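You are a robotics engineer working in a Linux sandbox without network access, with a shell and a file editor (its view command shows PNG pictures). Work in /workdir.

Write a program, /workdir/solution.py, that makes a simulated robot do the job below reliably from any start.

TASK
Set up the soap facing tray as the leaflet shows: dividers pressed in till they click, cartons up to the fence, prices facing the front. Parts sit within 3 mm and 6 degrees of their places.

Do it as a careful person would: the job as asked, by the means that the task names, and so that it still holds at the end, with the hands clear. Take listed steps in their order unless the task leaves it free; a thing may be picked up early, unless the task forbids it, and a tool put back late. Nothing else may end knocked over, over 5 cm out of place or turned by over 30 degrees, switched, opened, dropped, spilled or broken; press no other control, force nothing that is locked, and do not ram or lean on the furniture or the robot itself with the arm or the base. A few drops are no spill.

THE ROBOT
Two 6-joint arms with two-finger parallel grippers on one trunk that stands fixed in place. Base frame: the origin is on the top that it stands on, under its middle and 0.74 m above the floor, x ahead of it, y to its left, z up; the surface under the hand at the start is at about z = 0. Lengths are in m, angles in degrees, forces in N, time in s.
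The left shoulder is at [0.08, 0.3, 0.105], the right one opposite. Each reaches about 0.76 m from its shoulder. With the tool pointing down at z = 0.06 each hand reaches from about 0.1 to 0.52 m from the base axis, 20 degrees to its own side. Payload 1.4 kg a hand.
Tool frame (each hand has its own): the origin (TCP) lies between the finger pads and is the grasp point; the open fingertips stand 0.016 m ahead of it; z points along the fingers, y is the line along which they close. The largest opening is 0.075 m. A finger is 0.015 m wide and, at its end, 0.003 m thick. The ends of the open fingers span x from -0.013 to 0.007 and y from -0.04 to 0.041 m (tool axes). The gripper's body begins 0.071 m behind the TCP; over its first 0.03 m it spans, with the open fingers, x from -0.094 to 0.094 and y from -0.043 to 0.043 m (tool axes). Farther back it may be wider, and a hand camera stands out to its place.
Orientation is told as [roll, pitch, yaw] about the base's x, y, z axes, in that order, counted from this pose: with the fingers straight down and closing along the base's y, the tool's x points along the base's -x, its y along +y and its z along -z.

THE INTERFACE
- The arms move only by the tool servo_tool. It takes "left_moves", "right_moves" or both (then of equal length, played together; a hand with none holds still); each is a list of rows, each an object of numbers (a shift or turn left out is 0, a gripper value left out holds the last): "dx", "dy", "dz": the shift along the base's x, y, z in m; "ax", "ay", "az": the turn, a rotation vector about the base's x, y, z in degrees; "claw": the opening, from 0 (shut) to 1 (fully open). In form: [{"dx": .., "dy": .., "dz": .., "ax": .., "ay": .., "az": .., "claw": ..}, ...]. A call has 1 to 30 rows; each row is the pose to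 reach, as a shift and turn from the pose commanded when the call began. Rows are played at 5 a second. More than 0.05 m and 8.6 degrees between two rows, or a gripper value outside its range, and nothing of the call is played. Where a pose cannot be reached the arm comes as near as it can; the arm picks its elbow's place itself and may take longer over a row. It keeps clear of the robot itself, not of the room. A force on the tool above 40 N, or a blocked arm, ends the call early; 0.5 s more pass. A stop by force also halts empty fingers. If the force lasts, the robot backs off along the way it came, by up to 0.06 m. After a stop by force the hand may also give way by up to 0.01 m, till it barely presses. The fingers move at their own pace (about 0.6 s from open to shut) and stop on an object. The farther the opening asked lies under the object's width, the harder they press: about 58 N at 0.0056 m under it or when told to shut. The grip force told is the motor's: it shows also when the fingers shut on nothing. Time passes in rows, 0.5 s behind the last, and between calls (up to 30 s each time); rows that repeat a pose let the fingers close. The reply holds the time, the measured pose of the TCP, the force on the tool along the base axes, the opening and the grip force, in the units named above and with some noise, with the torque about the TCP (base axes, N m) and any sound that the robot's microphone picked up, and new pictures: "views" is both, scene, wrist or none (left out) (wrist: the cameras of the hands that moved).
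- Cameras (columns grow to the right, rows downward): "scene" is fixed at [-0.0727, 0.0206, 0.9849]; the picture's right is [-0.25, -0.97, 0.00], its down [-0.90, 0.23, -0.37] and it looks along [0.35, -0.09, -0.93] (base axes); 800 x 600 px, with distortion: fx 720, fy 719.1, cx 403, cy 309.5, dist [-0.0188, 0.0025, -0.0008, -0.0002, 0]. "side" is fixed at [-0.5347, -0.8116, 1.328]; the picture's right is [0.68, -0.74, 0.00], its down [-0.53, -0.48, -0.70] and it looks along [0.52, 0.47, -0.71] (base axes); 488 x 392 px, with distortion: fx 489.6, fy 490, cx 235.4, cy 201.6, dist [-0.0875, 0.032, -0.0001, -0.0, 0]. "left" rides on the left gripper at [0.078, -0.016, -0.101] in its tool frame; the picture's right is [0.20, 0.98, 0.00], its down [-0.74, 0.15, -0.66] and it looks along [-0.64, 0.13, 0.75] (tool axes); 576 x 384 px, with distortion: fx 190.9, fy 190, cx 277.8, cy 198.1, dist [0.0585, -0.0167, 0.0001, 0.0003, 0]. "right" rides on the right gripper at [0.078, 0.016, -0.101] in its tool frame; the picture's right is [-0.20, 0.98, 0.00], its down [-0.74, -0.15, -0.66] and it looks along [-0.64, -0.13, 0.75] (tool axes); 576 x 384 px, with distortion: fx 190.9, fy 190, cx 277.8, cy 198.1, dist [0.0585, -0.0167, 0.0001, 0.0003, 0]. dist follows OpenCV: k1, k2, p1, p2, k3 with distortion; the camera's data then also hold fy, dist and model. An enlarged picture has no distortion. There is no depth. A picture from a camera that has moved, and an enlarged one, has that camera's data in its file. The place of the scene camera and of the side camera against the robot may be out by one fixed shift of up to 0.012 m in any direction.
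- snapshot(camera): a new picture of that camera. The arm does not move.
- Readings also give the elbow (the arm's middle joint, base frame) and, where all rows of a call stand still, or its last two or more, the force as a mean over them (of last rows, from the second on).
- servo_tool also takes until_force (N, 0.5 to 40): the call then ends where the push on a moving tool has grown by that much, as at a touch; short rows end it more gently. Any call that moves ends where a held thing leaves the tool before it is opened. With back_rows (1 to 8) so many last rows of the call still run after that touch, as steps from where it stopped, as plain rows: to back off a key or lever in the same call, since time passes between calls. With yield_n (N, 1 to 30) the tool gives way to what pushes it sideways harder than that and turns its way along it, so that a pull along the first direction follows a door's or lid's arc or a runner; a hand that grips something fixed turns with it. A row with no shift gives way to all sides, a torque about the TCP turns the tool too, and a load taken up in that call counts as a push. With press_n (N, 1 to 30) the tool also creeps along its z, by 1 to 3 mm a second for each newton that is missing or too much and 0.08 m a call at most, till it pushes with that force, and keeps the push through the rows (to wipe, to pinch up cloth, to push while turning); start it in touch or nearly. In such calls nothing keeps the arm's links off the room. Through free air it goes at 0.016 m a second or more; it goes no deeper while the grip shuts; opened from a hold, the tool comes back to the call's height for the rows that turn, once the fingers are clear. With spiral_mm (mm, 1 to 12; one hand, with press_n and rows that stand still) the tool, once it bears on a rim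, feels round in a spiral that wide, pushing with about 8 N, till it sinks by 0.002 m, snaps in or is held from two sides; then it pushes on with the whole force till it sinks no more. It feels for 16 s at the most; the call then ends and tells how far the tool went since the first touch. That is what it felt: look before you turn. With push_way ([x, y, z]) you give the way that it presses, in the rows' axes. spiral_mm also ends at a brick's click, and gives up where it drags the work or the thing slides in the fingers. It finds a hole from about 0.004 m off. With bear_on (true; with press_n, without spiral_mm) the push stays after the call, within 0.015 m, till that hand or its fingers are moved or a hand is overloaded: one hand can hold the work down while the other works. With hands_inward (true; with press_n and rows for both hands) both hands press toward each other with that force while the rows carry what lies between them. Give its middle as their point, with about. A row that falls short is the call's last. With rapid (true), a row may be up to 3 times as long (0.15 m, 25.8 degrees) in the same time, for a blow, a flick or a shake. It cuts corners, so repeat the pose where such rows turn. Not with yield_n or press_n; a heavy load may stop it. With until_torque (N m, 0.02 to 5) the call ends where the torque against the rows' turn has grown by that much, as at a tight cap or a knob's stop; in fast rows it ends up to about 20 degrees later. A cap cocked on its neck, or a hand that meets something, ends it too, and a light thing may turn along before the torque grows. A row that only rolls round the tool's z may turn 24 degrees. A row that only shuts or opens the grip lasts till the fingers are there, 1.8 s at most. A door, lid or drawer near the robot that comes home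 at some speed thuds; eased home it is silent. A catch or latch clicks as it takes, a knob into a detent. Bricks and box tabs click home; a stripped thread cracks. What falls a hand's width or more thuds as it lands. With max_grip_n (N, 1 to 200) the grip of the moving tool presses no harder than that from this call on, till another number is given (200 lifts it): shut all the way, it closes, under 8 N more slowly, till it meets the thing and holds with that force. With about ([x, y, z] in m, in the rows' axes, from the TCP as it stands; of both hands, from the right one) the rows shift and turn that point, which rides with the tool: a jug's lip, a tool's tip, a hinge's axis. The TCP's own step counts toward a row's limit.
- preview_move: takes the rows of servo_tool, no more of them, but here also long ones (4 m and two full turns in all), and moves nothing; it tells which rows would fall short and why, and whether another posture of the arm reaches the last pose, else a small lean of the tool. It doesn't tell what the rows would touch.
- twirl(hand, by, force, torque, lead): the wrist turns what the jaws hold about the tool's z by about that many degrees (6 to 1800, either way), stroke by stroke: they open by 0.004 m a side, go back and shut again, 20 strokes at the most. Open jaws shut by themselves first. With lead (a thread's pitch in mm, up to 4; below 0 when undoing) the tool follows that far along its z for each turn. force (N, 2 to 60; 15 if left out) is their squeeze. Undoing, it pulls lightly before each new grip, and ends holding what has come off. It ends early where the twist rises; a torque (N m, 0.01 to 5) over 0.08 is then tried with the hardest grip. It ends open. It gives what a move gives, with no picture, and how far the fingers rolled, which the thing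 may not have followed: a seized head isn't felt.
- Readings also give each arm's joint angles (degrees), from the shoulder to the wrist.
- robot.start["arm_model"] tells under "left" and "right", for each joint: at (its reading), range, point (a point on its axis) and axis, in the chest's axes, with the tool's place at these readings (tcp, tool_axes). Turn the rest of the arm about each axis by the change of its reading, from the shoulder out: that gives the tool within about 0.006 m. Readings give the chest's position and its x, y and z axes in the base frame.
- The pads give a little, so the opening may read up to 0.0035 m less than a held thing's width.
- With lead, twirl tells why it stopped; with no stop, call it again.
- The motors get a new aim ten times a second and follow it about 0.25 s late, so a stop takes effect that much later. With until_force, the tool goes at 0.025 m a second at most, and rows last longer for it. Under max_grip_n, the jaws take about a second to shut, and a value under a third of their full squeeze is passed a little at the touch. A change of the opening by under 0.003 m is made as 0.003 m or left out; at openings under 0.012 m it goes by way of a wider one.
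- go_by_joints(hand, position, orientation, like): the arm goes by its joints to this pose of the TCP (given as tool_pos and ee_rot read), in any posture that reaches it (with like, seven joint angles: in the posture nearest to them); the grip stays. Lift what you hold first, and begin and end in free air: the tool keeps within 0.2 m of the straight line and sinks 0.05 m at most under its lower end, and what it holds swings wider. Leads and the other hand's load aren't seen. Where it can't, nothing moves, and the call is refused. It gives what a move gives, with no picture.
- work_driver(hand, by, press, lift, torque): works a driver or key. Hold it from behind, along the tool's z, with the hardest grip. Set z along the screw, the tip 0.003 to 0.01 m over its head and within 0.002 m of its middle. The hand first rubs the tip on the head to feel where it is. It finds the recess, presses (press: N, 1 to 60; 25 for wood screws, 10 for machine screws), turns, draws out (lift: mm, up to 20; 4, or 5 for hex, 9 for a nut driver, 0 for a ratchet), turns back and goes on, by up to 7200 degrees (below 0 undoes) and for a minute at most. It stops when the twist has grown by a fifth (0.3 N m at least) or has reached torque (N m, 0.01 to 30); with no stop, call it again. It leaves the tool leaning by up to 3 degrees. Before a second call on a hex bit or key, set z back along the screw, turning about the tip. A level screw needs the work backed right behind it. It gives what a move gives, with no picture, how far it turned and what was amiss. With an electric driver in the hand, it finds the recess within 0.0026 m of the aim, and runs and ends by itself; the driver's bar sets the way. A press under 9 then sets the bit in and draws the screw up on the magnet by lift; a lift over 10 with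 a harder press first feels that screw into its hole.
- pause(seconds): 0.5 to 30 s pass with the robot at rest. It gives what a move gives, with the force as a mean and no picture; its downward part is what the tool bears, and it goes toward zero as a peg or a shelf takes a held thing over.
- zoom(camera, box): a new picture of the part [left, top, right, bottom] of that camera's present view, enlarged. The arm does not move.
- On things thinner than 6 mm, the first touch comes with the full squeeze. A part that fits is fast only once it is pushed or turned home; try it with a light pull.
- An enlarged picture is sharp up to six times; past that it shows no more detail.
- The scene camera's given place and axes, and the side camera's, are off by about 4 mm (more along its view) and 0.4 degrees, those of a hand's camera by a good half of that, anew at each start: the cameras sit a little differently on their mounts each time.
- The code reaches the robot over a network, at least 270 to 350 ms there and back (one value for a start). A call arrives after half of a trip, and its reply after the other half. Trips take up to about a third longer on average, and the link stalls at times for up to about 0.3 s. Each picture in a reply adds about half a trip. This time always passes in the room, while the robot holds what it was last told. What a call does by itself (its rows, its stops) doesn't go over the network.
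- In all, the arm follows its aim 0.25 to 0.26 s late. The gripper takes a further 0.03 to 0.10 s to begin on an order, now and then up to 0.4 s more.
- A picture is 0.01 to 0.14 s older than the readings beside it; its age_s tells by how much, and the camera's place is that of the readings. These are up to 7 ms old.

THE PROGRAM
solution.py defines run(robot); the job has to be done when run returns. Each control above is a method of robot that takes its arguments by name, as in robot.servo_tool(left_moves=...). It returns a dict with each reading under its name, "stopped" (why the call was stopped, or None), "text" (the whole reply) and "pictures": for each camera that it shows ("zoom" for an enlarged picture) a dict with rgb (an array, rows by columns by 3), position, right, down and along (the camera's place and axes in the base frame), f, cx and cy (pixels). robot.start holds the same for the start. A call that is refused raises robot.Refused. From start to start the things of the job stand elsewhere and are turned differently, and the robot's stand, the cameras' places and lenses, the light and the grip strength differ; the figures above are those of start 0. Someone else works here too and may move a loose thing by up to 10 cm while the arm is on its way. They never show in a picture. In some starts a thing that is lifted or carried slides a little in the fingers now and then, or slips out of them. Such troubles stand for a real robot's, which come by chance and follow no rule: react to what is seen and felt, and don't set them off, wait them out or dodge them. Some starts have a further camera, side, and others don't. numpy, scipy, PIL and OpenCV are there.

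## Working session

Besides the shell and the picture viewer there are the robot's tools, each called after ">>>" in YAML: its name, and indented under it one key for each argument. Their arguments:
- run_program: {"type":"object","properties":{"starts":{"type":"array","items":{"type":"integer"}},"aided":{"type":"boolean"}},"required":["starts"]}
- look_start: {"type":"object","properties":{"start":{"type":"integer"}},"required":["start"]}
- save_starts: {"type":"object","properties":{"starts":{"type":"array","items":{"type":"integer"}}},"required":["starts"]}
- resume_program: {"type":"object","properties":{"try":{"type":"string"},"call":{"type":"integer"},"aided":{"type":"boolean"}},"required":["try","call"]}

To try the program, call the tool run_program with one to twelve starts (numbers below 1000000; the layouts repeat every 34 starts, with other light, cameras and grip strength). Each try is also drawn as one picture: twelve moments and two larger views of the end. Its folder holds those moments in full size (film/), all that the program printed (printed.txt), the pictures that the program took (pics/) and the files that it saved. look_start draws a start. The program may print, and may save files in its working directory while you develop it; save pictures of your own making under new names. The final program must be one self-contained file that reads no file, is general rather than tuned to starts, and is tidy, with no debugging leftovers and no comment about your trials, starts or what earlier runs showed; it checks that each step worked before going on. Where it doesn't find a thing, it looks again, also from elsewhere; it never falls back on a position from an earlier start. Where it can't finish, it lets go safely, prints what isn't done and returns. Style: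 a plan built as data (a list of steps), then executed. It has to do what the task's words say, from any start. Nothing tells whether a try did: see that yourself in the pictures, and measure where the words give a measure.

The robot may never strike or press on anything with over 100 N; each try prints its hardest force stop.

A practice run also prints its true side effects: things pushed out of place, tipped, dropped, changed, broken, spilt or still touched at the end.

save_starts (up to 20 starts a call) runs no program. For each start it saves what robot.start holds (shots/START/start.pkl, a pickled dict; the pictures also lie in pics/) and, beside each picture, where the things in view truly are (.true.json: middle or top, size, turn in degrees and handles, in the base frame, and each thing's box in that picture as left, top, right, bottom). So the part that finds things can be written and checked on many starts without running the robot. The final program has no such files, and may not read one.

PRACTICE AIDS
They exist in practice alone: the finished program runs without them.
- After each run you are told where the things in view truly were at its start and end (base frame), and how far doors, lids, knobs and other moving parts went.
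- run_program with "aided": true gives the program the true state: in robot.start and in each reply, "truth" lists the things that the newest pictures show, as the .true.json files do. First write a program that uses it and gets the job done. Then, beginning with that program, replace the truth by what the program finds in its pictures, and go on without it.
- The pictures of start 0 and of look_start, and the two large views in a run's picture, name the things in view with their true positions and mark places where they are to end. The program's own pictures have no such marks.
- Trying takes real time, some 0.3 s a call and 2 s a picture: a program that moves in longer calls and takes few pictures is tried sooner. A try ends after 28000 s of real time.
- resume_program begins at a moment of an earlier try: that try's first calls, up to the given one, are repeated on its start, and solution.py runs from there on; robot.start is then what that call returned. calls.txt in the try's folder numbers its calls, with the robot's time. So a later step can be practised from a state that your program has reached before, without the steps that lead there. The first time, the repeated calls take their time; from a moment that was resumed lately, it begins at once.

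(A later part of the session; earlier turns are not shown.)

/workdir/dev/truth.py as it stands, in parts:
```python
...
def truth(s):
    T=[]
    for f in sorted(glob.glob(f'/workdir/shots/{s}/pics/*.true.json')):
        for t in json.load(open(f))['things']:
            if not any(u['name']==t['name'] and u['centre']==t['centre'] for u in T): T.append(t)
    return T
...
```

```bash
cd /workdir; cat src/c_fit.py; cat src/d_kin.py
```

```text
# ---------------------------------------------------------------- pictures

class View:
    """A picture without distortion, in log colours, with its camera's pose."""

    def __init__(self, picture):
        rgb = picture["rgb"]
        self.f, self.c = float(picture["f"]), np.array([picture["cx"], picture["cy"]], float)
        if "dist" in picture:
            lens = np.array([[self.f, 0, self.c[0]], [0, picture["fy"], self.c[1]], [0, 0, 1]])
            plain = np.array([[self.f, 0, self.c[0]], [0, self.f, self.c[1]], [0, 0, 1]])
            maps = cv2.initUndistortRectifyMap(lens, np.array(picture["dist"], float), None, plain,
                                               rgb.shape[1::-1], cv2.CV_32FC1)
            rgb = cv2.remap(rgb, *maps, cv2.INTER_CUBIC, borderMode=cv2.BORDER_REPLICATE)
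        self.c = self.c + PIXEL_SHIFT
        self.rgb = rgb
        self.size = np.array(rgb.shape[1::-1])
        self.soft = cv2.GaussianBlur(rgb.astype(np.float32), (0, 0), 0.7)
        axes = np.array([picture["right"], picture["down"], picture["along"]], float).T
        u, _, vt = np.linalg.svd(axes)
        self.given = frame(u @ vt, picture["position"])
        self.pose = self.given

    def project(self, P):
        C = (np.asarray(P) - self.pose[:3, 3]) @ self.pose[:3, :3]
        return self.f * C[..., :2] / np.maximum(C[..., 2:], 1e-3) + self.c, C[..., 2]

    def rays(self, uv):
        xy = (uv - self.c) / self.f
        return np.concatenate([xy, np.ones_like(xy[..., :1])], -1) @ self.pose[:3, :3].T

    def at_height(self, uv, z):
        d = self.rays(np.asarray(uv, float))
        return self.pose[:3, 3] + d * (z - self.pose[2, 3]) / d[..., 2:]

    def inside(self, uv, margin=2):
        return ((uv > margin) & (uv < self.size - 1 - margin)).all(-1)

    def colours(self, uv):
        flat = uv.reshape(-1, 2).astype(np.float32)
        flat = np.resize(flat, (len(flat) // 1024 + 1, 1024, 2))
        out = cv2.remap(self.soft, flat, None, cv2.INTER_LINEAR, borderMode=cv2.BORDER_REPLICATE)
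        return out.reshape(-1, 3)[:uv.size // 2].reshape(uv.shape[:-1] + (3,))


PIXEL_SHIFT = 0.0


def tone(rgb):
    """Brightness and two chroma values, on a log scale: steps in them hardly depend on the light."""
    return np.log(np.asarray(rgb, np.float32) + 18) @ np.array(
        [[0.33, 1.1, 0.55], [0.34, -1.1, 0.55], [0.33, 0.0, -1.1]], np.float32)


def cast(view, things, uv):
    """For each pixel: the depth, the thing's number, the paint and the normal of what is seen there."""
    eye, d = view.pose[:3, 3], view.rays(uv)
    depth = np.where(d[:, 2] < -1e-6, -eye[2] / np.minimum(d[:, 2], -1e-6), 9.0)
    owner, paint = np.full(len(uv), -1), np.zeros(len(uv), int)
    normal = np.tile(Z, (len(uv), 1))
    order = np.argsort(uv[:, 0])
    us, vs = uv[order, 0], uv[order, 1]
    for k, thing in enumerate(things):
        R = thing.pose[:3, :3]
        local_eye = (eye - thing.pose[:3, 3]) @ R
        spots, ahead = view.project(apply(thing.pose, thing.shape.corners))
        first = 0
        for s in thing.shape.solids:
            part = slice(first, first + len(s.corners))
            first = part.stop
            if ahead[part].max() < 0.005:
                continue
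            lo, hi = spots[part].min(0), spots[part].max(0)
            a, b = np.searchsorted(us, (lo[0], hi[0]))
            idx = order[a:b][(vs[a:b] >= lo[1]) & (vs[a:b] <= hi[1])]
            if not len(idx):
                continue
            normals = s.planes[:, :3] @ R.T
            rate = d[idx] @ normals.T
            t = -(s.planes[:, :3] @ local_eye + s.planes[:, 3]) / np.where(np.abs(rate) < 1e-9, 1e-9, rate)
            enter = np.where(rate < 0, t, -9.0)
            near, far = enter.max(1), np.where(rate >= 0, t, 9.0).min(1)
            hit = (near < far) & (near > 0) & (near < depth[idx])
            idx = idx[hit]
            depth[idx], owner[idx], paint[idx] = near[hit], k, PAINT_NUMBER[s.paint]
            normal[idx] = normals[enter[hit].argmax(1)]
    return depth, owner, paint, normal


def expected_tone(paint, normal):
    t = PAINT_TONE[paint].copy()
    t[:, 0] -= PAINT_SHADE[paint] * (1 - np.clip(normal[:, 2], 0, 1))
    return t


class Edges:
    """The points on the things' edges that should show in a view, and the colour step across each."""

    def __init__(self, view, things, chosen, pitch=4.0):
        P, W, who = [np.zeros((0, 3))], [np.zeros((0, 3))], [np.zeros(0, int)]
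        for k, thing in enumerate(things):
            if thing in chosen:
                P.append(apply(thing.pose, thing.shape.points))
                W.append(thing.shape.ways @ thing.pose[:3, :3].T)
                who.append(np.full(len(P[-1]), k))
        P, W, who = np.vstack(P), np.vstack(W), np.concatenate(who)
        uv, z = view.project(P)
        along = view.project(P + 1.5 * MM * W)[0] - uv
        length = np.linalg.norm(along, axis=1)
        keep = view.inside(uv, 3) & (z > 0.02) & (np.arange(len(P)) * 0.618034 % 1 < length / pitch)
        P, uv, z, who, along = P[keep], uv[keep], z[keep], who[keep], unit(along[keep])
        n = along[:, ::-1] * (1, -1)
        both = [v.reshape((2, len(P)) + v.shape[1:]) for v in cast(view, things, np.vstack([uv + 0.4 * n, uv - 0.4 * n]))]
        depth, owner, paint, normal = both
        near = np.abs(depth - z) < 4 * z / view.f
        step = expected_tone(paint[0], normal[0]) - expected_tone(paint[1], normal[1])
        same = paint[0] == paint[1]
        step[~same, 0] *= 1 / (1 + 2 * np.linalg.norm(step[~same, 1:], axis=1))
        keep = ((owner == who) & near).any(0) & (depth > z - 6 * z / view.f).all(0)
        keep &= (np.linalg.norm(step, axis=1) > 0.14) & (paint != PAINT_NUMBER["unknown"]).all(0)
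        self.view, self.P, self.uv, self.z, self.n, self.who = view, P[keep], uv[keep], z[keep], n[keep], who[keep]
        self.size = np.linalg.norm(step[keep], axis=1)
        self.step = unit(step[keep]).astype(np.float32)
        self.trust = np.where(same[keep], 0.5, 1.0)

    def pull(self):
        """How many pixels each point moves across its edge, per metre that it moves in space."""
        v = self.view
        g = np.c_[self.n * v.f, -(self.n * (self.uv - v.c)).sum(1)] / self.z[:, None]
        return g @ v.pose[:3, :3].T

    def profile(self, reach):
        """How well the picture shows the expected step, at each whole pixel across the edge."""
        offsets = np.arange(-reach - 1, reach + 2)
        spots = self.uv[:, None] + offsets[:, None] * self.n[:, None]
        along = self.n[:, None, ::-1] * (1.2, -1.2)
        rgb = (self.view.colours(spots) + self.view.colours(spots + along) + self.view.colours(spots - along)) / 3
        t = tone(rgb)
        change = t[:, 2:] - t[:, :-2]
        match = np.maximum(np.einsum("ijk,ik->ij", change, self.step), 0)
        match *= (match / np.maximum(np.linalg.norm(change, axis=2), 1e-6)) ** 2
        match *= self.view.inside(spots[:, 1:-1], 1)
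        return match, np.linalg.norm(rgb[:, 2:] - rgb[:, :-2], axis=2)


class Freedom:
    """Lets things or views move together: the spread of three shifts and three turns in a frame."""

    def __init__(self, members, where, spread):
        self.members, self.where = list(members), where
        self.spread = np.maximum(np.asarray(spread, float), 1e-7)
        self.before = [m.pose for m in self.members]
        self.value = np.zeros(6)

    def put(self, value):
        self.value = value
        d = value * self.spread
        T = self.where @ frame(rot(d[3:]), d[:3]) @ inv(self.where)
        for member, pose in zip(self.members, self.before):
            member.pose = T @ pose

    def columns(self, edges, things):
        if edges.view in self.members:
            sign = -np.ones(len(edges.P))
        else:
            sign = np.array([t in self.members for t in things], float)[edges.who]
        g, R = edges.pull() * sign[:, None], self.where[:3, :3]
        pivot = apply(self.where, self.value[:3] * self.spread[:3])
        return np.c_[g @ R, cross(edges.P - pivot, g) @ R] * self.spread


class Fit:
    """Moves the freedoms until the chosen things' edges lie on those in the views."""

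    def __init__(self, views, things, chosen, freedoms, reach=10, tries=0, pitch=4.0):
        self.views, self.things, self.chosen, self.freedoms = views, things, chosen, freedoms
        self.rng = np.random.default_rng(0)
        self.found, self.count, self.score, self.cover = {}, {}, 0.0, None
        if not self.measure(reach, pitch * 1.5):
            return
        self.settle(self.search(tries, reach) if reach > 3 else self.value, reach)
        for last, r in enumerate((min(reach, 5), 3)):
            if not self.measure(r, pitch):
                return
            self.settle(self.value, r, widths=(1.2, 0.8) if last else (2.0, 1.3, 1.0))
        self.judge()

    @property
    def value(self):
        return np.concatenate([f.value for f in self.freedoms])

    def measure(self, reach, pitch):
        self.edges = [e for e in (Edges(v, self.things, self.chosen, pitch) for v in self.views) if len(e.P)]
        if sum(len(e.P) for e in self.edges) < 8:
            return False
        self.J = np.vstack([np.hstack([f.columns(e, self.things) for f in self.freedoms]) for e in self.edges])
        profiles = [e.profile(reach + 1) for e in self.edges]
        match, slope = (np.vstack(v) for v in zip(*profiles))
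        self.trust = np.concatenate([e.trust for e in self.edges])
        self.who = np.concatenate([e.who for e in self.edges])
        size = np.concatenate([e.size for e in self.edges])
        mid = match[:, 1:-1]
        peak = (mid >= match[:, :-2]) & (mid > match[:, 2:])
        strength = mid / np.minimum(0.04 + 0.12 * size, 0.2)[:, None]
        self.weight = np.where(peak, strength ** 3 / (1 + strength ** 3), 0) * (0.5 + 0.5 * mid / (mid.max(1, keepdims=True) + 1e-6))
        slope = np.where((slope[:, 1:-1] > slope[:, :-2] * 0.7) & (slope[:, 1:-1] > slope[:, 2:] * 0.7), 1, 0)[..., None] * np.stack(
            [slope[:, :-2], slope[:, 1:-1], slope[:, 2:]], -1)
        bend = np.maximum(2 * slope[..., 1] - slope[..., 0] - slope[..., 2], 1e-6)
        self.spot = np.arange(-reach, reach + 1) + np.clip(0.5 * (slope[..., 2] - slope[..., 0]) / bend, -0.9, 0.9)
        best = np.argsort(-self.weight, axis=1)[:, :max(3, reach // 3)]
        self.peaks = np.take_along_axis(self.spot, best, 1), np.take_along_axis(self.weight, best, 1)
        return True

    def improve(self, value, start, width):
        """One step towards the edges that lie within about `width` pixels; gives the new value and its score."""
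        spot, weight = self.peaks
        off = spot - (self.J @ (value - start))[:, None]
        near = weight * np.exp(-0.5 * (off / width) ** 2)
        total = near.sum(1)
        w = self.trust * total / (total + 0.15)
        miss = (near * off).sum(1) / (total + 1e-9)
        gain = 1 / (0.6 * width) ** 2 / 4
        self.cover = self.J.T @ (self.J * (w * gain)[:, None]) + np.eye(len(value))
        step = np.linalg.solve(self.cover, self.J.T @ (w * gain * miss) - value)
        self.near = near.max(1)
        return value + step, float(self.trust @ self.near) - 1.0 * float(value @ value)

    def search(self, tries, reach):
        """Starts from several places within the spreads, and keeps the one that ends best."""
        start = self.value
        seeds = [start]
        if tries:
            draws = self.rng.normal(size=(60 * tries, len(start)))
            rows = self.rng.permutation(len(self.J))[:300]
            blur = max(1.5, reach / 7)
            spot, weight = (v[rows] for v in self.peaks)
            grid = np.arange(-reach, reach + 1)
            table = (weight[..., None] * np.exp(-0.5 * ((spot[..., None] - grid) / blur) ** 2)).max(1)
            table = np.pad(table * self.trust[rows, None], ((0, 0), (1, 1)))
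            cells = np.clip(np.rint(draws @ self.J[rows].T).astype(int) + reach + 1, 0, 2 * reach + 2)
            seeds += list(start + draws[np.argsort(-table[np.arange(len(rows)), cells].sum(1))[:tries]])
        results = []
        for k, value in enumerate(seeds):
            width = reach / 2.5 if k == 0 else max(2.5, reach / 5)
            while width > 1.3:
                value, score = self.improve(value, start, width)
                width *= 0.8
            for _ in range(2):
                value, score = self.improve(value, start, 1.3)
            results.append((score, k, value))
        if tries:
            value = start
            for width in (2.0, 1.6, 1.3, 1.3):
                value, score = self.improve(value, start, width)
            results.append((score, -1, value))
        return max(results, key=lambda r: r[0])[2]

    def settle(self, value, reach, widths=(1.3,)):
        start = self.value
        for width in widths:
            for _ in range(2):
                value, self.score = self.improve(value, start, width)
        for k, f in enumerate(self.freedoms):
            f.put(value[6 * k:6 * k + 6])

    def judge(self):
        for k in set(self.who):
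            mine = self.who == k
            self.count[self.things[k]] = int(mine.sum())
            self.found[self.things[k]] = float(np.average(self.near[mine] > 0.2, weights=self.trust[mine]))

    def share(self, thing):
        """The share of the thing's expected edge points that were found."""
        return self.found.get(thing, 0.0) if self.count.get(thing, 0) >= 12 else 0.0

# ---------------------------------------------------------------- arm geometry

TOOL_DOWN = np.diag([-1.0, 1.0, -1.0])


def signed_angle(a, b, axis):
    return np.arctan2(cross(a, b) @ axis, a @ b - (a @ axis) * (b @ axis))


class Chain:
    """An arm's joints: a turntable, three parallel pitch joints, and a wrist of two crossing joints."""

    def __init__(self, start, side):
        model = start["arm_model"][side]
        chest = frame(np.array(start["chest axes"], float).T, start["chest position"])
        self.used = [k for k, (lo, hi) in enumerate(model["range"]) if hi > lo]
        self.at = np.array(model["at"])[self.used] * DEG
        self.lo, self.hi = np.array(model["range"])[self.used].T * DEG
        self.points = apply(chest, np.array(model["point"])[self.used])
        self.axes = unit(np.array(model["axis"])[self.used] @ chest[:3, :3].T)
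        u, _, vt = np.linalg.svd(np.array(model["tool_axes"], float).T)
        self.tool = chest @ frame(u @ vt, model["tcp"])
        self.ahead = unit(cross(self.axes[1], Z))
        wrist = self.points[5] + self.axes[5] * ((self.points[4] - self.points[5]) @ self.axes[5])
        self.wrist = apply(inv(self.tool), wrist)
        self.flat = [complex((p - self.points[0]) @ self.ahead, p[2]) for p in (*self.points[1:4], wrist)]

    def forward(self, q):
        """The tool's pose, and a point and the axis of each joint."""
        T, points, axes = np.eye(4), np.zeros((6, 3)), np.zeros((6, 3))
        for k, (p, a) in enumerate(zip(self.points, self.axes)):
            points[k], axes[k] = apply(T, p), T[:3, :3] @ a
            R = rot(a * (q[k] - self.at[k]))
            T = T @ frame(R, p - R @ p)
        return T @ self.tool, points, axes

    def jacobian(self, q):
        T, points, axes = self.forward(q)
        return np.c_[cross(axes, T[:3, 3] - points), axes].T

    def solve(self, T):
        """The joint angles for a tool pose (elbow up), and how far the nearest is from its end."""
        wrist = apply(T, self.wrist) - self.points[0] * (1, 1, 0)
        swing = wrap(heading(wrist) - heading(self.ahead))
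        R = rot(-swing * Z) @ T[:3, :3]
        side, z0 = self.axes[1], self.tool[:3, 2]
        pitch = signed_angle(z0, R[:, 2], side)
        shoulder, elbow, knuckle, centre = self.flat
        reach = complex(np.hypot(*wrist[:2]), wrist[2]) + (knuckle - centre) * np.exp(-1j * pitch) - shoulder
        a, b, d = abs(elbow - shoulder), abs(knuckle - elbow), abs(reach)
        if not abs(a - b) + 0.01 < d < a + b - 0.002:
            return self.at, -1.0 - max(0.0, d - a - b)
        upper = a * reach / d * np.exp(1j * np.arccos((a * a + d * d - b * b) / (2 * a * d)))
        first, second = -np.angle(upper / (elbow - shoulder)), -np.angle((reach - upper) / (knuckle - elbow))
        R = rot(-pitch * side) @ R
        lean = signed_angle(z0, R[:, 2], self.axes[4])
        roll = signed_angle(self.tool[:3, 0], rot(-lean * self.axes[4]) @ R[:, 0], self.axes[5])
        q = self.at + (swing * self.axes[0, 2], first, second - first, pitch - second, lean, roll)
        middle = (self.lo + self.hi) / 2
        q = middle + wrap(q - middle)
        return q, float(np.minimum(q - self.lo, self.hi - q).min())
```

```bash
cd /workdir; cat dev/exp.py dev/lib0.py dev/cad.py dev/truth.py dev/lg.py dev/mont.py
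```

```text
import pickle,time
class Bot:
    def __init__(s,robot):
        s.r=robot; s.last=robot.start; s.log=[]; s.aim={h:s.pose(h) for h in('left','right')}; s.ch={h:Chain(robot.start,h) for h in s.aim}
        s.note(robot.start,'start')
    def pose(s,h): return frame(Rotation.from_euler('xyz',s.last[h+'_ee_rot'],degrees=True).as_matrix()@TOOL_DOWN,s.last[h+'_tool_pos'])
    def note(s,r,tag=None):
        if 'left_tool_pos' in r: s.last=r
        s.log.append({k:v for k,v in r.items() if k!='pictures'}|{'tag':tag,'aim':dict(s.aim),'pose':{h:s.pose(h) for h in s.aim},'last':{k:v for k,v in s.last.items() if k not in('pictures','truth','text','arm_model')},'pictures':{c:dict(p) for c,p in r.get('pictures',{}).items()}})
        return r
    def jump(s,h,T):
        q,m=s.ch[h].solve(T)
        if m<0.01: print('unreachable',m); return None
        o=Rotation.from_matrix(T[:3,:3]@TOOL_DOWN).as_euler('xyz',degrees=True)
        s.aim[h]=T
        r=s.note(s.r.go_by_joints(hand=h,position=list(map(float,T[:3,3])),orientation=list(map(float,o)),like=list(map(float,np.insert(q/DEG,2,0)))),'jump')
        s.show(h,r); return r
    def show(s,h,r): print(h,'err',np.round(gap(s.aim[h],s.pose(h))*[1e3,1e3,1e3,57.3,57.3,57.3],1),'F',r[h+'_contact_force'],r['stopped'],r['time_s'])
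    def rows(s,h,Ts,claw=None,tag='rows',**kw):
        rows=[]
        for T in Ts:
            d=gap(s.aim[h],T); row=dict(zip(['dx','dy','dz','ax','ay','az'],map(float,np.r_[d[:3],d[3:]/DEG])))
            if claw is not None: row['claw']=claw
            rows.append(row)
        s.aim[h]=Ts[-1]
        r=s.note(s.r.servo_tool(**{h+'_moves':rows},**kw),tag); s.show(h,r); return r
    def line(s,h,T,step=0.02,hold=1,**kw):
        d=gap(s.aim[h],T); n=int(max(1,np.ceil(norm(d[:3])/step),np.ceil(norm(d[3:])/(7*DEG))))
        return s.rows(h,[moved(s.aim[h],d*min(1,(i+1)/n)) for i in range(n+hold)],**kw)
    def snap(s,c): return s.note(s.r.snapshot(camera=c),'snap '+c)
    def zoom(s,c,box): return s.note(s.r.zoom(camera=c,box=[int(b) for b in box]),'zoom '+c)
    def save(s): pickle.dump(s.log,open('log.pkl','wb'))
def tool(p,yaw=0,pitch=0,roll=0): return frame(rot(Z*yaw*DEG)@rot(Y*pitch*DEG)@rot(X*roll*DEG)@TOOL_DOWN,p)
def things_of(r):
    T=r['truth']; return T['things'] if isinstance(T,dict) else T
exec(open('/workdir/src/a_geom.py').read()); exec(open('/workdir/src/c_fit.py').read())
def set_paints(PAINTS):
    g=globals()
    g['PAINT_NUMBER']={n:k for k,n in enumerate(PAINTS)}
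    g['PAINT_TONE']=tone([c for c,_ in PAINTS.values()]); g['PAINT_SHADE']=np.array([s for _,s in PAINTS.values()])
def overlay(view,things,chosen=None,scale=1,gamma=1.0,fit=None):
    im=(255*(view.rgb[...,::-1]/255.)**gamma).astype(np.uint8)
    im=cv2.resize(im,None,fx=scale,fy=scale,interpolation=cv2.INTER_CUBIC)
    e=Edges(view,things,chosen or things,pitch=2)
    for u in e.uv:
        x,y=np.rint((u+.5)*scale-.5).astype(int); im[y,x]=(0,255,0)
        if scale>1 or 1: im[y:y+2,x:x+2]=(0,255,0)
    return im
# parametric models for measuring
from lib0 import *
PAINTS={'table':((150,143,115),0),'unknown':((128,128,128),0),'plate':((120,131,148),.5),'black':((80,84,94),1.2),'red':((205,85,85),.5),
 'white':((225,225,220),.35),'blue':((60,110,200),.45),'wood':((190,150,105),.45),'pink':((235,170,195),.35),'green':((140,210,150),.35),'yellow':((230,205,95),.35),
 'label':((235,235,235),.2),'finger':((40,40,40),0)}
TRAY=dict(w=125,pz=8,yb=67.5,yf=-62.5,rw=124,ry=-67.5,rz=8,rz0=1,pitch=71,ri=14.5,ro=21,rail0=-44,railz=11,
  wy0=53,wy1=62,ww=113,wz=21,c_in=2.3,c_top=3.6,c_out=6.4,cz=20,cz2=16,bc0=36,fc0=-44,fc1=-27,fs0=-47,fsz=22,
  px0=112,px1=121,px2=125,py0=-55.5,py1=-52,py2=-46,py3=-42.5,postz=32)
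def tray(p):
    g=type('o',(),p)
    S=[box(-g.w,g.w,g.yf,g.yb,0,g.pz,'plate'),box(-g.rw,g.rw,g.ry,g.yf,g.rz0,g.rz,'red'),box(-g.ww,g.ww,g.wy0,g.wy1,g.pz,g.wz,'black')]
    for lane in (-1,0,1):
        for s in (-1,1): S.append(box(lane*g.pitch+s*g.ri,lane*g.pitch+s*g.ro,g.rail0,g.wy0,g.pz,g.railz,'black'))
    for d in (-1.5,-.5,.5,1.5):
        x=d*g.pitch
        for s in (-1,1):
            prof=[(x+s*g.c_in,g.pz),(x+s*g.c_in,g.cz2),(x+s*g.c_top,g.cz),(x+s*g.c_out,g.cz),(x+s*g.c_out,g.pz)]
            S+= [prism(prof,1,g.bc0,g.wy0,'black'),prism(prof,1,g.fc0,g.fc1,'black')]
        S.append(box(x-g.c_out,x+g.c_out,g.fs0,g.fc0,g.pz,g.fsz,'black'))
    for s in (-1,1):
        S+=[box(s*g.px0,s*g.px1,g.py0,g.py1,g.pz,g.postz,'black'),box(s*g.px0,s*g.px1,g.py2,g.py3,g.pz,g.postz,'black'),box(s*g.px1,s*g.px2,g.py0,g.py3,g.pz,g.postz,'black')]
    return S
from scipy.spatial import cKDTree
def sample_jac(build,p,keys):
    S=build(p); sh=Shape(S); info=[]
    for k,s in enumerate(S):
        for i,j in s.edges:
            a,b=s.corners[i],s.corners[j]; n=int(norm(b-a)/(1.5*MM))
            if s.sharp and n: info.append((k,i,j,(np.arange(n)[:,None]+.5)/n))
    def pts(S): return np.vstack([S[k].corners[i]*(1-t)+S[k].corners[j]*t for k,i,j,t in info])
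    P0=pts(S); D=[]
    for key in keys:
        q=dict(p); q[key]+=0.01; D.append((pts(build(q))-P0)/0.01)
    return sh,np.stack(D,-1)
def cadfit(build,p,keys,groups,widths=(3,2,1.5,1.2,1,1),prior=2.0,reach=8,verbose=True):
    """groups: list of (views, things, chosen(list, all using the shape), freedoms-maker)"""
    p=dict(p); p0=dict(p)
    for width in widths:
        sh,D=sample_jac(build,p,keys); tree=cKDTree(sh.points)
        H=np.eye(len(keys))/prior**2; b=np.array([(p0[k]-p[k])/prior**2 for k in keys]); back=[]; sc=[]
        for views,things,chosen,mk in groups:
            for t in chosen: t.shape=sh
            fr=mk(); f=Fit.__new__(Fit); f.views,f.things,f.chosen,f.freedoms=views,things,chosen,fr
            if not f.measure(reach,3): continue
            Jp=[]
            for e in f.edges:
                g=e.pull(); J=np.zeros((len(e.P),len(keys)))
                for k in set(e.who):
                    m=e.who==k; T=things[k].pose
                    idx=tree.query(apply(inv(T),e.P[m]))[1]; J[m]=np.einsum('ni,nik->nk',g[m]@T[:3,:3],D[idx])
                Jp.append(J)
            Jp=np.vstack(Jp); spot,weight=f.peaks; near=weight*np.exp(-.5*(spot/width)**2); tot=near.sum(1)
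            w=f.trust*tot/(tot+.15); miss=(near*spot).sum(1)/(tot+1e-9); sc.append(np.average(near.max(1)>.2,weights=f.trust))
            A=f.J.T@(f.J*w[:,None])+np.eye(f.J.shape[1]); B=f.J.T@(Jp*w[:,None]); a=f.J.T@(w*miss)
            Ai=np.linalg.inv(A); H+=Jp.T@(Jp*w[:,None])-B.T@Ai@B; b+=Jp.T@(w*miss)-B.T@Ai@a; back.append((fr,Ai,B,a))
        d=np.linalg.solve(H,b)
        for k,x in zip(keys,d): p[k]+=x
        for fr,Ai,B,a in back:
            v=Ai@(a-B@d)
            for k,F in enumerate(fr): F.put(v[6*k:6*k+6])
        if verbose: print(width,'share',np.round(np.mean(sc),3),'step',np.abs(d).max().round(3))
    sd=np.sqrt(np.diag(np.linalg.inv(H)))
    print(', '.join(f'{k}={p[k]:.2f}'+('?' if s>.15 else '') for k,s in zip(keys,sd)))
    sh=Shape(build(p))
    for views,things,chosen,mk in groups:
        for t in chosen: t.shape=sh
    return p
TRAY=dict(w=124.7,yb=67.4,pz=8.1, yf=-61.3, rw=123, ry=-66.8, rz=8.1, rz0=0.05, pitch=70, ri=13.9, ro=20.7, rail0=-43, railz=12.2, wy0=51.5, wy1=60.8, ww=112, wz=22.3, c_in=2.40, c_top=3.86, c_out=6.43, cz=22.3, cz2=19.9, bc0=33.2, fc0=-43.6, fc1=-26.9, fs0=-46, fsz=22,fs1=-43.4,
  px0=112.4, px1=121.3,px1b=120.5,px2=124.5,fy=-48.7,p_in=2.4,p_top=3.6,p_out=6.4,pcz=30,pcz2=27,postz=32,pfl=16)
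def tray(p):
    g=type('o',(),p)
    S=[box(-g.w,g.w,g.yf,g.yb,0,g.pz,'plate'),box(-g.rw,g.rw,g.ry,g.yf,g.rz0,g.rz,'red'),box(-g.ww,g.ww,g.wy0,g.wy1,g.pz,g.wz,'black')]
    for lane in (-1,0,1):
        for s in (-1,1): S.append(box(lane*g.pitch+s*g.ri,lane*g.pitch+s*g.ro,g.rail0,g.wy0,g.pz,g.railz,'black'))
    for d in (-1.5,-.5,.5,1.5):
        x=d*g.pitch
        for s in (-1,1):
            prof=[(x+s*g.c_in,g.pz),(x+s*g.c_in,g.cz2),(x+s*g.c_top,g.cz),(x+s*g.c_out,g.cz),(x+s*g.c_out,g.pz)]
            S+= [prism(prof,1,g.bc0,g.wy0,'black'),prism(prof,1,g.fc0,g.fc1,'black')]
        S.append(box(x-g.c_out,x+g.c_out,g.fs0,g.fs1,g.pz,g.fsz,'black'))
    for s in (-1,1):
        for t in (-1,1):
            prof=[(g.fy+t*g.p_in,g.pz),(g.fy+t*g.p_in,g.pcz2),(g.fy+t*g.p_top,g.pcz),(g.fy+t*g.p_out,g.pcz),(g.fy+t*g.p_out,g.pz)]
            S.append(prism(prof,0,s*g.px0,s*g.px1b,'black'))
        S+=[prism([(s*g.px1b,g.pz),(s*g.px1b,g.postz-2.5),(s*g.px1,g.postz),(s*g.px2,g.postz),(s*g.px2,g.pz)],1,g.fy-g.p_out,g.fy+g.p_out,'black'),box(s*g.px0,s*g.px1b,g.fy-g.p_in,g.fy+g.p_in,g.pz,g.pfl,'black')]
    return S
def rounded(a,z0,z1,r,r0=0):
    top=[(s*(a-r+r*np.cos(t)),z1-r+r*np.sin(t)) for s in (-1,1) for t in np.linspace(0,np.pi/2,5)]
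    bot=[(s*(a-r0+r0*np.cos(t)),z0+r0-r0*np.sin(t)) for s in (-1,1) for t in (np.linspace(0,np.pi/2,3) if r0 else [0])]
    return top+bot
SLED=dict(sw=13,y0=-57,y1=57,sz=3,lipy=-54,lipz=8,pw=21,py0=52,py1=56.9,pz0=7,pz1=54,r=7,ny0=52.1)
def sled(p):
    g=type('o',(),p)
    return [box(-g.sw,g.sw,g.y0,g.y1,0,g.sz,'blue'),box(-g.sw,g.sw,g.y0,g.lipy,g.sz,g.lipz,'blue'),box(-g.sw,g.sw,g.ny0,g.y1,g.sz,g.pz0,'blue'),prism(rounded(g.pw,g.pz0,g.pz1,g.r),1,g.py0,g.py1,'blue')]
TICKET=dict(w=24,t=5.2,top=15.5,mid=0,s_in=2.4,s_tip=3.9,ch=-12.5,bot=-15.5,bot2=-15.4,lw=19,l0=-9.5,l1=9.5)
def ticket(p,paint='pink'):
    g=type('o',(),p)
    S=[box(-g.w,g.w,-g.t,g.t,g.mid,g.top,paint)]
    for s,b in ((-1,g.bot),(1,g.bot2)):
        S.append(prism([(s*g.s_in,g.mid),(s*g.t,g.mid),(s*g.t,b),(s*g.s_tip,b),(s*g.s_in,g.ch)],0,-g.w,g.w,paint))
    S.append(box(-g.lw,g.lw,-g.t-.2,-g.t,g.l0,g.l1,'label'))
    return S
RACK=dict(w=80,l=50,z=10,pitch=40,c_in=2.5,c_out=8,cz=24,cl=40,dl=46,dz=56,r=12,dt=2)
def rack(p):
    g=type('o',(),p); S=[box(-g.w,g.w,-g.l,g.l,0,g.z,'wood')]
    for d in (-1.5,-.5,.5,1.5):
        x=d*g.pitch
        S+=[box(x+s*g.c_in,x+s*g.c_out,-g.cl,g.cl,g.z,g.cz,'wood') for s in (-1,1)]
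        S.append(prism(rounded(g.dl,g.z,g.dz,g.r),0,x-g.dt,x+g.dt,'white'))
    return S
STAND=dict(w=70,l=16,z=10,c_in=2.5,c_out=8,cz=20,cl=58,fl=120,ft=2,fz=35)
def stand(p):
    g=type('o',(),p)
    return [box(-g.w,g.w,-g.l,g.l,0,g.z,'wood'),box(-g.fl,g.fl,-g.ft,g.ft,g.z,g.fz,'red')]+[box(-g.cl,g.cl,s*g.c_in,s*g.c_out,g.z,g.cz,'wood') for s in (-1,1)]
RAIL=dict(w=115,l=18,z=6,t=2,h=28,w2=113)
def rail(p):
    g=type('o',(),p)
    return [box(-g.w,g.w,-g.l,g.l,0,g.z,'wood'),box(-g.w2,g.w2,-g.t,g.t,g.z,g.h,'wood')]

TRAY.update(w=124.6,yb=67.2,pz=8,yf=-61.7,rw=122.9,ry=-67.2,rz=8,rz0=1,ri=13.75,ro=20.65,rail0=-43.4,railz=12,wy0=51.05,wy1=60.3,ww=111.85,wz=22.1,cz=22.1,cz2=19.7,bc0=32.75,fc0=-43.9,fc1=-27.4,fs0=-46.4,fs1=-44.2,fsz=20.2,fy=-49.4,pcz=30,pcz2=27.5,pfl=13,px1=122,p_top=3.85)
TRAY.update(pz=10,rz=9.6,rz0=1,railz=14.05,wz=24.1,cz=24.1,cz2=21.7,fsz=22.05,pcz=31.9,pcz2=29.4,postz=31.9,pfl=15,yb=67.1,c_in=2.4,c_top=3.85)
FINGER=dict(z0=16,z1=-8,z2=-32,z3=-52,a0=5.5,a1=6.5,a2=7.2,a3=8,b0=-6,b1=-29,b2=-52,b3=-75,i0=0.01,i1=0.1,i2=1.5,i3=3,j0=0.02,j1=0.2,j2=1.6,j3=3.1,o0=3,o1=9.5,o2=21,o3=31)
def finger(p):
    L=[[(p[f'a{k}'],p[f'i{k}'],p[f'z{k}']),(p[f'a{k}'],p[f'o{k}'],p[f'z{k}']),(p[f'b{k}'],p[f'j{k}'],p[f'z{k}']),(p[f'b{k}'],p[f'o{k}']*.8+.2*p[f'j{k}'],p[f'z{k}'])] for k in range(4)]
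    return [Solid(L[k]+L[k+1],'finger') for k in range(3)]
import json,glob,pickle,numpy as np
def truth(s):
    T=[]
    for f in sorted(glob.glob(f'/workdir/shots/{s}/pics/*.true.json')):
        for t in json.load(open(f))['things']:
            if not any(u['name']==t['name'] and u['centre']==t['centre'] for u in T): T.append(t)
    return T
def start(s): return pickle.load(open(f'/workdir/shots/{s}/start.pkl','rb'))
import pickle,numpy as np,cv2
def pics(run):
    L=pickle.load(open(f'/workdir/runs/{run}/log.pkl','rb'))
    return [p for r in L for p in r['pictures'].values()]
import sys, cv2, numpy as np
def mont(files, out, cols, scale=1.0):
    ims=[cv2.imread(f) if isinstance(f,str) else f for f in files]
    ims=[cv2.resize(i,None,fx=scale,fy=scale,interpolation=cv2.INTER_AREA if scale<1 else cv2.INTER_CUBIC) for i in ims]
    h=max(i.shape[0] for i in ims); w=max(i.shape[1] for i in ims)
    rows=(len(ims)+cols-1)//cols
    M=np.zeros((rows*h,cols*w,3),np.uint8)
    for k,i in enumerate(ims):
        r,c=divmod(k,cols); M[r*h:r*h+i.shape[0],c*w:c*w+i.shape[1]]=i
    cv2.imwrite(out,M)
if __name__=='__main__':
    mont(sys.argv[4:],sys.argv[1],int(sys.argv[2]),float(sys.argv[3]))
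```

View /workdir/start0/pics/000_scene.png

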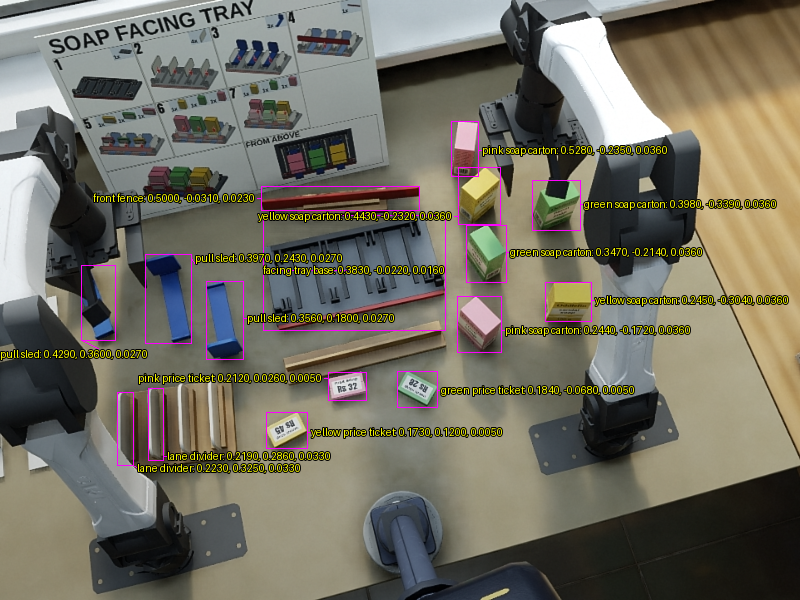

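```bash
cd /workdir; ls runs/005_start4/pics runs/006_start0/pics; ls v | head -100; cat solution.py | tail -40; python -c "
import sys; sys.path.insert(0,'dev')
from truth import *
for t in truth(0): print({k:v for k,v in t.items() if k!='box'})
"
```

```text
runs/005_start4/pics:
000_left.json
000_left.png
000_right.json
000_right.png
000_scene.json
000_scene.png
000_side.json
000_side.png
003_scene.json
003_scene.png
004_zoom.json
004_zoom.png
005_zoom.json
005_zoom.png
006_zoom.json
006_zoom.png
007_zoom.json
007_zoom.png
008_zoom.json
008_zoom.png
009_zoom.json
009_zoom.png
010_zoom.json
010_zoom.png
011_zoom.json
011_zoom.png
012_zoom.json
012_zoom.png
013_zoom.json
013_zoom.png
015_zoom.json
015_zoom.png
016_zoom.json
016_zoom.png
017_zoom.json
017_zoom.png

runs/006_start0/pics:
000_left.json
000_left.png
000_right.json
000_right.png
000_scene.json
000_scene.png
000_side.json
000_side.png
006_zoom.json
006_zoom.png
007_zoom.json
007_zoom.png
010_zoom.json
010_zoom.png
014_zoom.json
014_zoom.png
018_zoom.json
018_zoom.png
019_left.json
019_left.png
021_zoom.json
021_zoom.png
022_left.json
022_left.png
028_zoom.json
028_zoom.png
029_left.json
029_left.png
032_zoom.json
032_zoom.png
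033_left.json
033_left.png
040_zoom.json
040_zoom.png
042_zoom.json
042_zoom.png
044_zoom.json
044_zoom.png
047_zoom.json
047_zoom.png
049_zoom.json
049_zoom.png
051_zoom.json
051_zoom.png
054_zoom.json
054_zoom.png
056_zoom.json
056_zoom.png
058_zoom.json
058_zoom.png
061_zoom.json
061_zoom.png
063_zoom.json
063_zoom.png
065_zoom.json
065_zoom.png
068_zoom.json
068_zoom.png
070_zoom.json
070_zoom.png
072_zoom.json
072_zoom.png
075_zoom.json
075_zoom.png
077_zoom.json
077_zoom.png
079_zoom.json
079_zoom.png
082_zoom.json
082_zoom.png
084_zoom.json
084_zoom.png
086_zoom.json
086_zoom.png
089_zoom.json
089_zoom.png
091_zoom.json
091_zoom.png
093_zoom.json
093_zoom.png
096_zoom.json
096_zoom.png
098_zoom.json
098_zoom.png
100_zoom.json
100_zoom.png
103_zoom.json
103_zoom.png
105_zoom.json
105_zoom.png
107_zoom.json
107_zoom.png
110_zoom.json
110_zoom.png
112_zoom.json
112_zoom.png
114_zoom.json
114_zoom.png
117_zoom.json
117_zoom.png
119_zoom.json
119_zoom.png
121_zoom.json
121_zoom.png
123_zoom.json
123_zoom.png
126_zoom.json
126_zoom.png
128_zoom.json
128_zoom.png
130_zoom.json
130_zoom.png
133_zoom.json
133_zoom.png
135_zoom.json
135_zoom.png
137_zoom.json
137_zoom.png
139_zoom.json
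139_zoom.png
142_zoom.json
142_zoom.png
a.png
b.png
c.png
scenes.pkl
    def jump(s,h,T):
        q,m=s.ch[h].solve(T)
        if m<0.01: print('unreachable',m); return None
        o=Rotation.from_matrix(T[:3,:3]@TOOL_DOWN).as_euler('xyz',degrees=True)
        s.aim[h]=T
        r=s.note(s.r.go_by_joints(hand=h,position=list(map(float,T[:3,3])),orientation=list(map(float,o)),like=list(map(float,np.insert(q/DEG,2,0)))),'jump')
        s.show(h,r); return r
    def show(s,h,r): print(h,'err',np.round(gap(s.aim[h],s.pose(h))*[1e3,1e3,1e3,57.3,57.3,57.3],1),'F',r[h+'_contact_force'],r['stopped'],r['time_s'])
    def rows(s,h,Ts,claw=None,tag='rows',**kw):
        rows=[]
        for T in Ts:
            d=gap(s.aim[h],T); row=dict(zip(['dx','dy','dz','ax','ay','az'],map(float,np.r_[d[:3],d[3:]/DEG])))
            if claw is not None: row['claw']=claw
            rows.append(row)
        s.aim[h]=Ts[-1]
        r=s.note(s.r.servo_tool(**{h+'_moves':rows},**kw),tag); s.show(h,r); return r
    def line(s,h,T,step=0.02,hold=1,**kw):
        d=gap(s.aim[h],T); n=int(max(1,np.ceil(norm(d[:3])/step),np.ceil(norm(d[3:])/(7*DEG))))
        return s.rows(h,[moved(s.aim[h],d*min(1,(i+1)/n)) for i in range(n+hold)],**kw)
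    def snap(s,c): return s.note(s.r.snapshot(camera=c),'snap '+c)
    def zoom(s,c,box): return s.note(s.r.zoom(camera=c,box=[int(b) for b in box]),'zoom '+c)
    def save(s): pickle.dump(s.log,open('log.pkl','wb'))
def tool(p,yaw=0,pitch=0,roll=0): return frame(rot(Z*yaw*DEG)@rot(Y*pitch*DEG)@rot(X*roll*DEG)@TOOL_DOWN,p)
def things_of(r):
    T=r['truth']; return T['things'] if isinstance(T,dict) else T
def run(robot):
    b=Bot(robot)
    b.line('left',tool([0.39,0.27,0.17],0,-15)); b.line('right',tool([0.39,-0.27,0.17],0,-15))
    for h in b.aim:
      for claw in (1,.66,.33,0):
        b.rows(h,[b.aim[h]]*5,claw=claw); b.zoom(h,[130,130,430,330]); 
      b.snap(h)
    b.rows('left',[b.aim['left']]*5,claw=.5)
    b.jump('left',tool([0.34,0.09,0.2],0,-25))
    b.jump('right',frame(rot(X*55*DEG)@tool([0,0,0],90)[:3,:3],[0.33,-0.06,0.27])); b.snap('right'); b.zoom('right',[140,20,440,220])
    b.jump('right',tool([0.2,-0.55,0.16],-55,-15))
    sc=View(robot.start['pictures']['scene'])
    for T in (frame(rot(X*-90*DEG)@tool([0,0,0],-90)[:3,:3],[0.2,-0.05,0.3]),frame(rot(X*-90*DEG)@tool([0,0,0],0)[:3,:3],[0.2,-0.05,0.3]),frame(rot(X*-90*DEG)@tool([0,0,0],-180)[:3,:3],[0.2,-0.05,0.3])):
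        b.jump('left',T); u=sc.project(apply(T,[0,0,-0.07]))[0]; b.zoom('scene',[u[0]-160,max(0,u[1]-120),u[0]+160,u[1]+120])
    b.save()
{'name': 'facing tray base', 'centre': [0.383, -0.022, 0.016], 'size': [0.25, 0.135, 0.032], 'yaw': -91.0, 'tilt': 0, 'foot_top_z': [0.0, 0.032]}
{'name': 'pull sled', 'centre': [0.429, 0.36, 0.027], 'size': [0.042, 0.114, 0.054], 'yaw': -77.0, 'tilt': 0, 'foot_top_z': [0.0, 0.054]}
{'name': 'pull sled', 'centre': [0.397, 0.243, 0.027], 'size': [0.042, 0.114, 0.054], 'yaw': -88.0, 'tilt': 0, 'foot_top_z': [0.0, 0.054]}
{'name': 'pull sled', 'centre': [0.356, 0.18, 0.027], 'size': [0.042, 0.114, 0.054], 'yaw': 91.0, 'tilt': 0, 'foot_top_z': [0.0, 0.054]}
{'name': 'front fence', 'centre': [0.5, -0.031, 0.023], 'size': [0.24, 0.004, 0.025], 'yaw': -99.0, 'tilt': 0, 'foot_top_z': [0.01, 0.035]}
{'name': 'pink price ticket', 'centre': [0.212, 0.026, 0.005], 'size': [0.048, 0.01, 0.031], 'yaw': -92.0, 'tilt': 90, 'foot_top_z': [0.0, 0.01]}
{'name': 'pink soap carton', 'centre': [0.244, -0.172, 0.036], 'size': [0.05, 0.03, 0.072], 'yaw': -153.0, 'tilt': 0, 'foot_top_z': [0.0, 0.072]}
{'name': 'pink soap carton', 'centre': [0.528, -0.235, 0.036], 'size': [0.05, 0.03, 0.072], 'yaw': -23.0, 'tilt': 0, 'foot_top_z': [0.0, 0.072]}
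{'name': 'green price ticket', 'centre': [0.184, -0.068, 0.005], 'size': [0.048, 0.01, 0.031], 'yaw': 47.0, 'tilt': 90, 'foot_top_z': [0.0, 0.01]}
{'name': 'green soap carton', 'centre': [0.398, -0.339, 0.036], 'size': [0.05, 0.03, 0.072], 'yaw': -81.0, 'tilt': 0, 'foot_top_z': [0.0, 0.072]}
{'name': 'green soap carton', 'centre': [0.347, -0.214, 0.036], 'size': [0.05, 0.03, 0.072], 'yaw': 16.0, 'tilt': 0, 'foot_top_z': [0.0, 0.072]}
{'name': 'yellow price ticket', 'centre': [0.173, 0.12, 0.005], 'size': [0.048, 0.01, 0.031], 'yaw': 104.0, 'tilt': 90, 'foot_top_z': [0.0, 0.01]}
{'name': 'yellow soap carton', 'centre': [0.245, -0.304, 0.036], 'size': [0.05, 0.03, 0.072], 'yaw': 74.0, 'tilt': 0, 'foot_top_z': [0.0, 0.072]}
{'name': 'yellow soap carton', 'centre': [0.443, -0.232, 0.036], 'size': [0.05, 0.03, 0.072], 'yaw': -61.0, 'tilt': 0, 'foot_top_z': [0.0, 0.072]}
{'name': 'lane divider', 'centre': [0.223, 0.325, 0.033], 'size': [0.004, 0.092, 0.046], 'yaw': -96.0, 'tilt': 0, 'foot_top_z': [0.01, 0.056]}
{'name': 'lane divider', 'centre': [0.219, 0.286, 0.033], 'size': [0.004, 0.092, 0.046], 'yaw': -96.0, 'tilt': 0, 'foot_top_z': [0.01, 0.056]}
```

```bash
cd /workdir; ls runs/003_start0/pics; python dev/mont.py v/a.png 2 0.8 runs/005_start4/pics/013_zoom.png runs/005_start4/pics/015_zoom.png runs/005_start4/pics/016_zoom.png runs/005_start4/pics/017_zoom.png; python -c "
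import cv2; print(cv2.imread('v/a.png').shape)"
```

```text
000_left.json
000_left.png
000_right.json
000_right.png
000_scene.json
000_scene.png
000_side.json
000_side.png
001_zoom.json
001_zoom.png
002_zoom.json
002_zoom.png
003_zoom.json
003_zoom.png
004_zoom.json
004_zoom.png
005_zoom.json
005_zoom.png
006_zoom.json
006_zoom.png
007_zoom.json
007_zoom.png
008_zoom.json
008_zoom.png
009_zoom.json
009_zoom.png
010_zoom.json
010_zoom.png
011_zoom.json
011_zoom.png
013_zoom.json
013_zoom.png
014_zoom.json
014_zoom.png
(964, 1280, 3)
```

View /workdir/v/a.png

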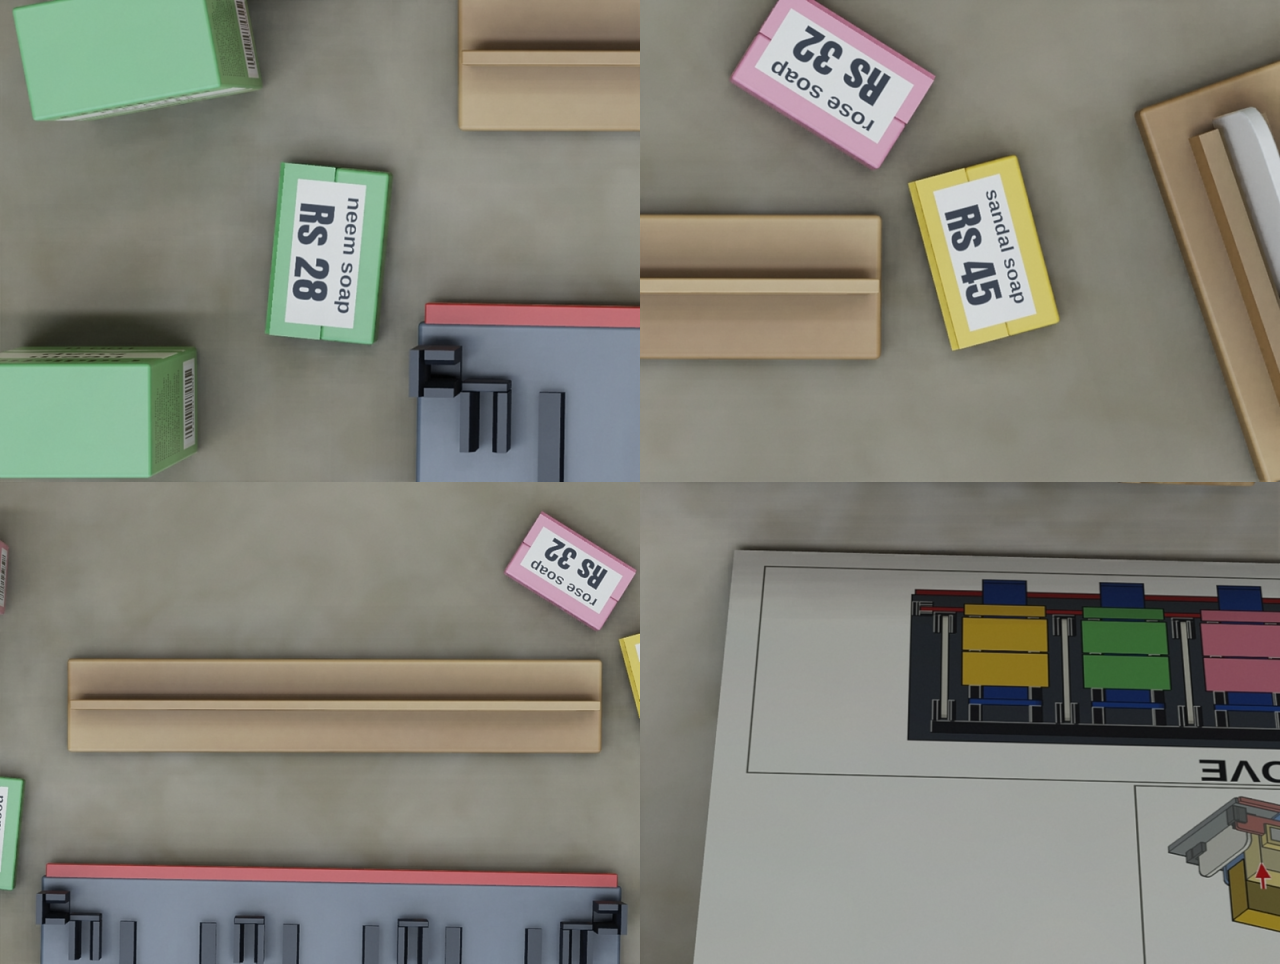

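```bash
cd /workdir; python dev/mont.py v/a.png 3 0.55 runs/003_start0/pics/00{1,2,3,4,5,6,7,8,9}_zoom.png
```

```text
(no output)
```

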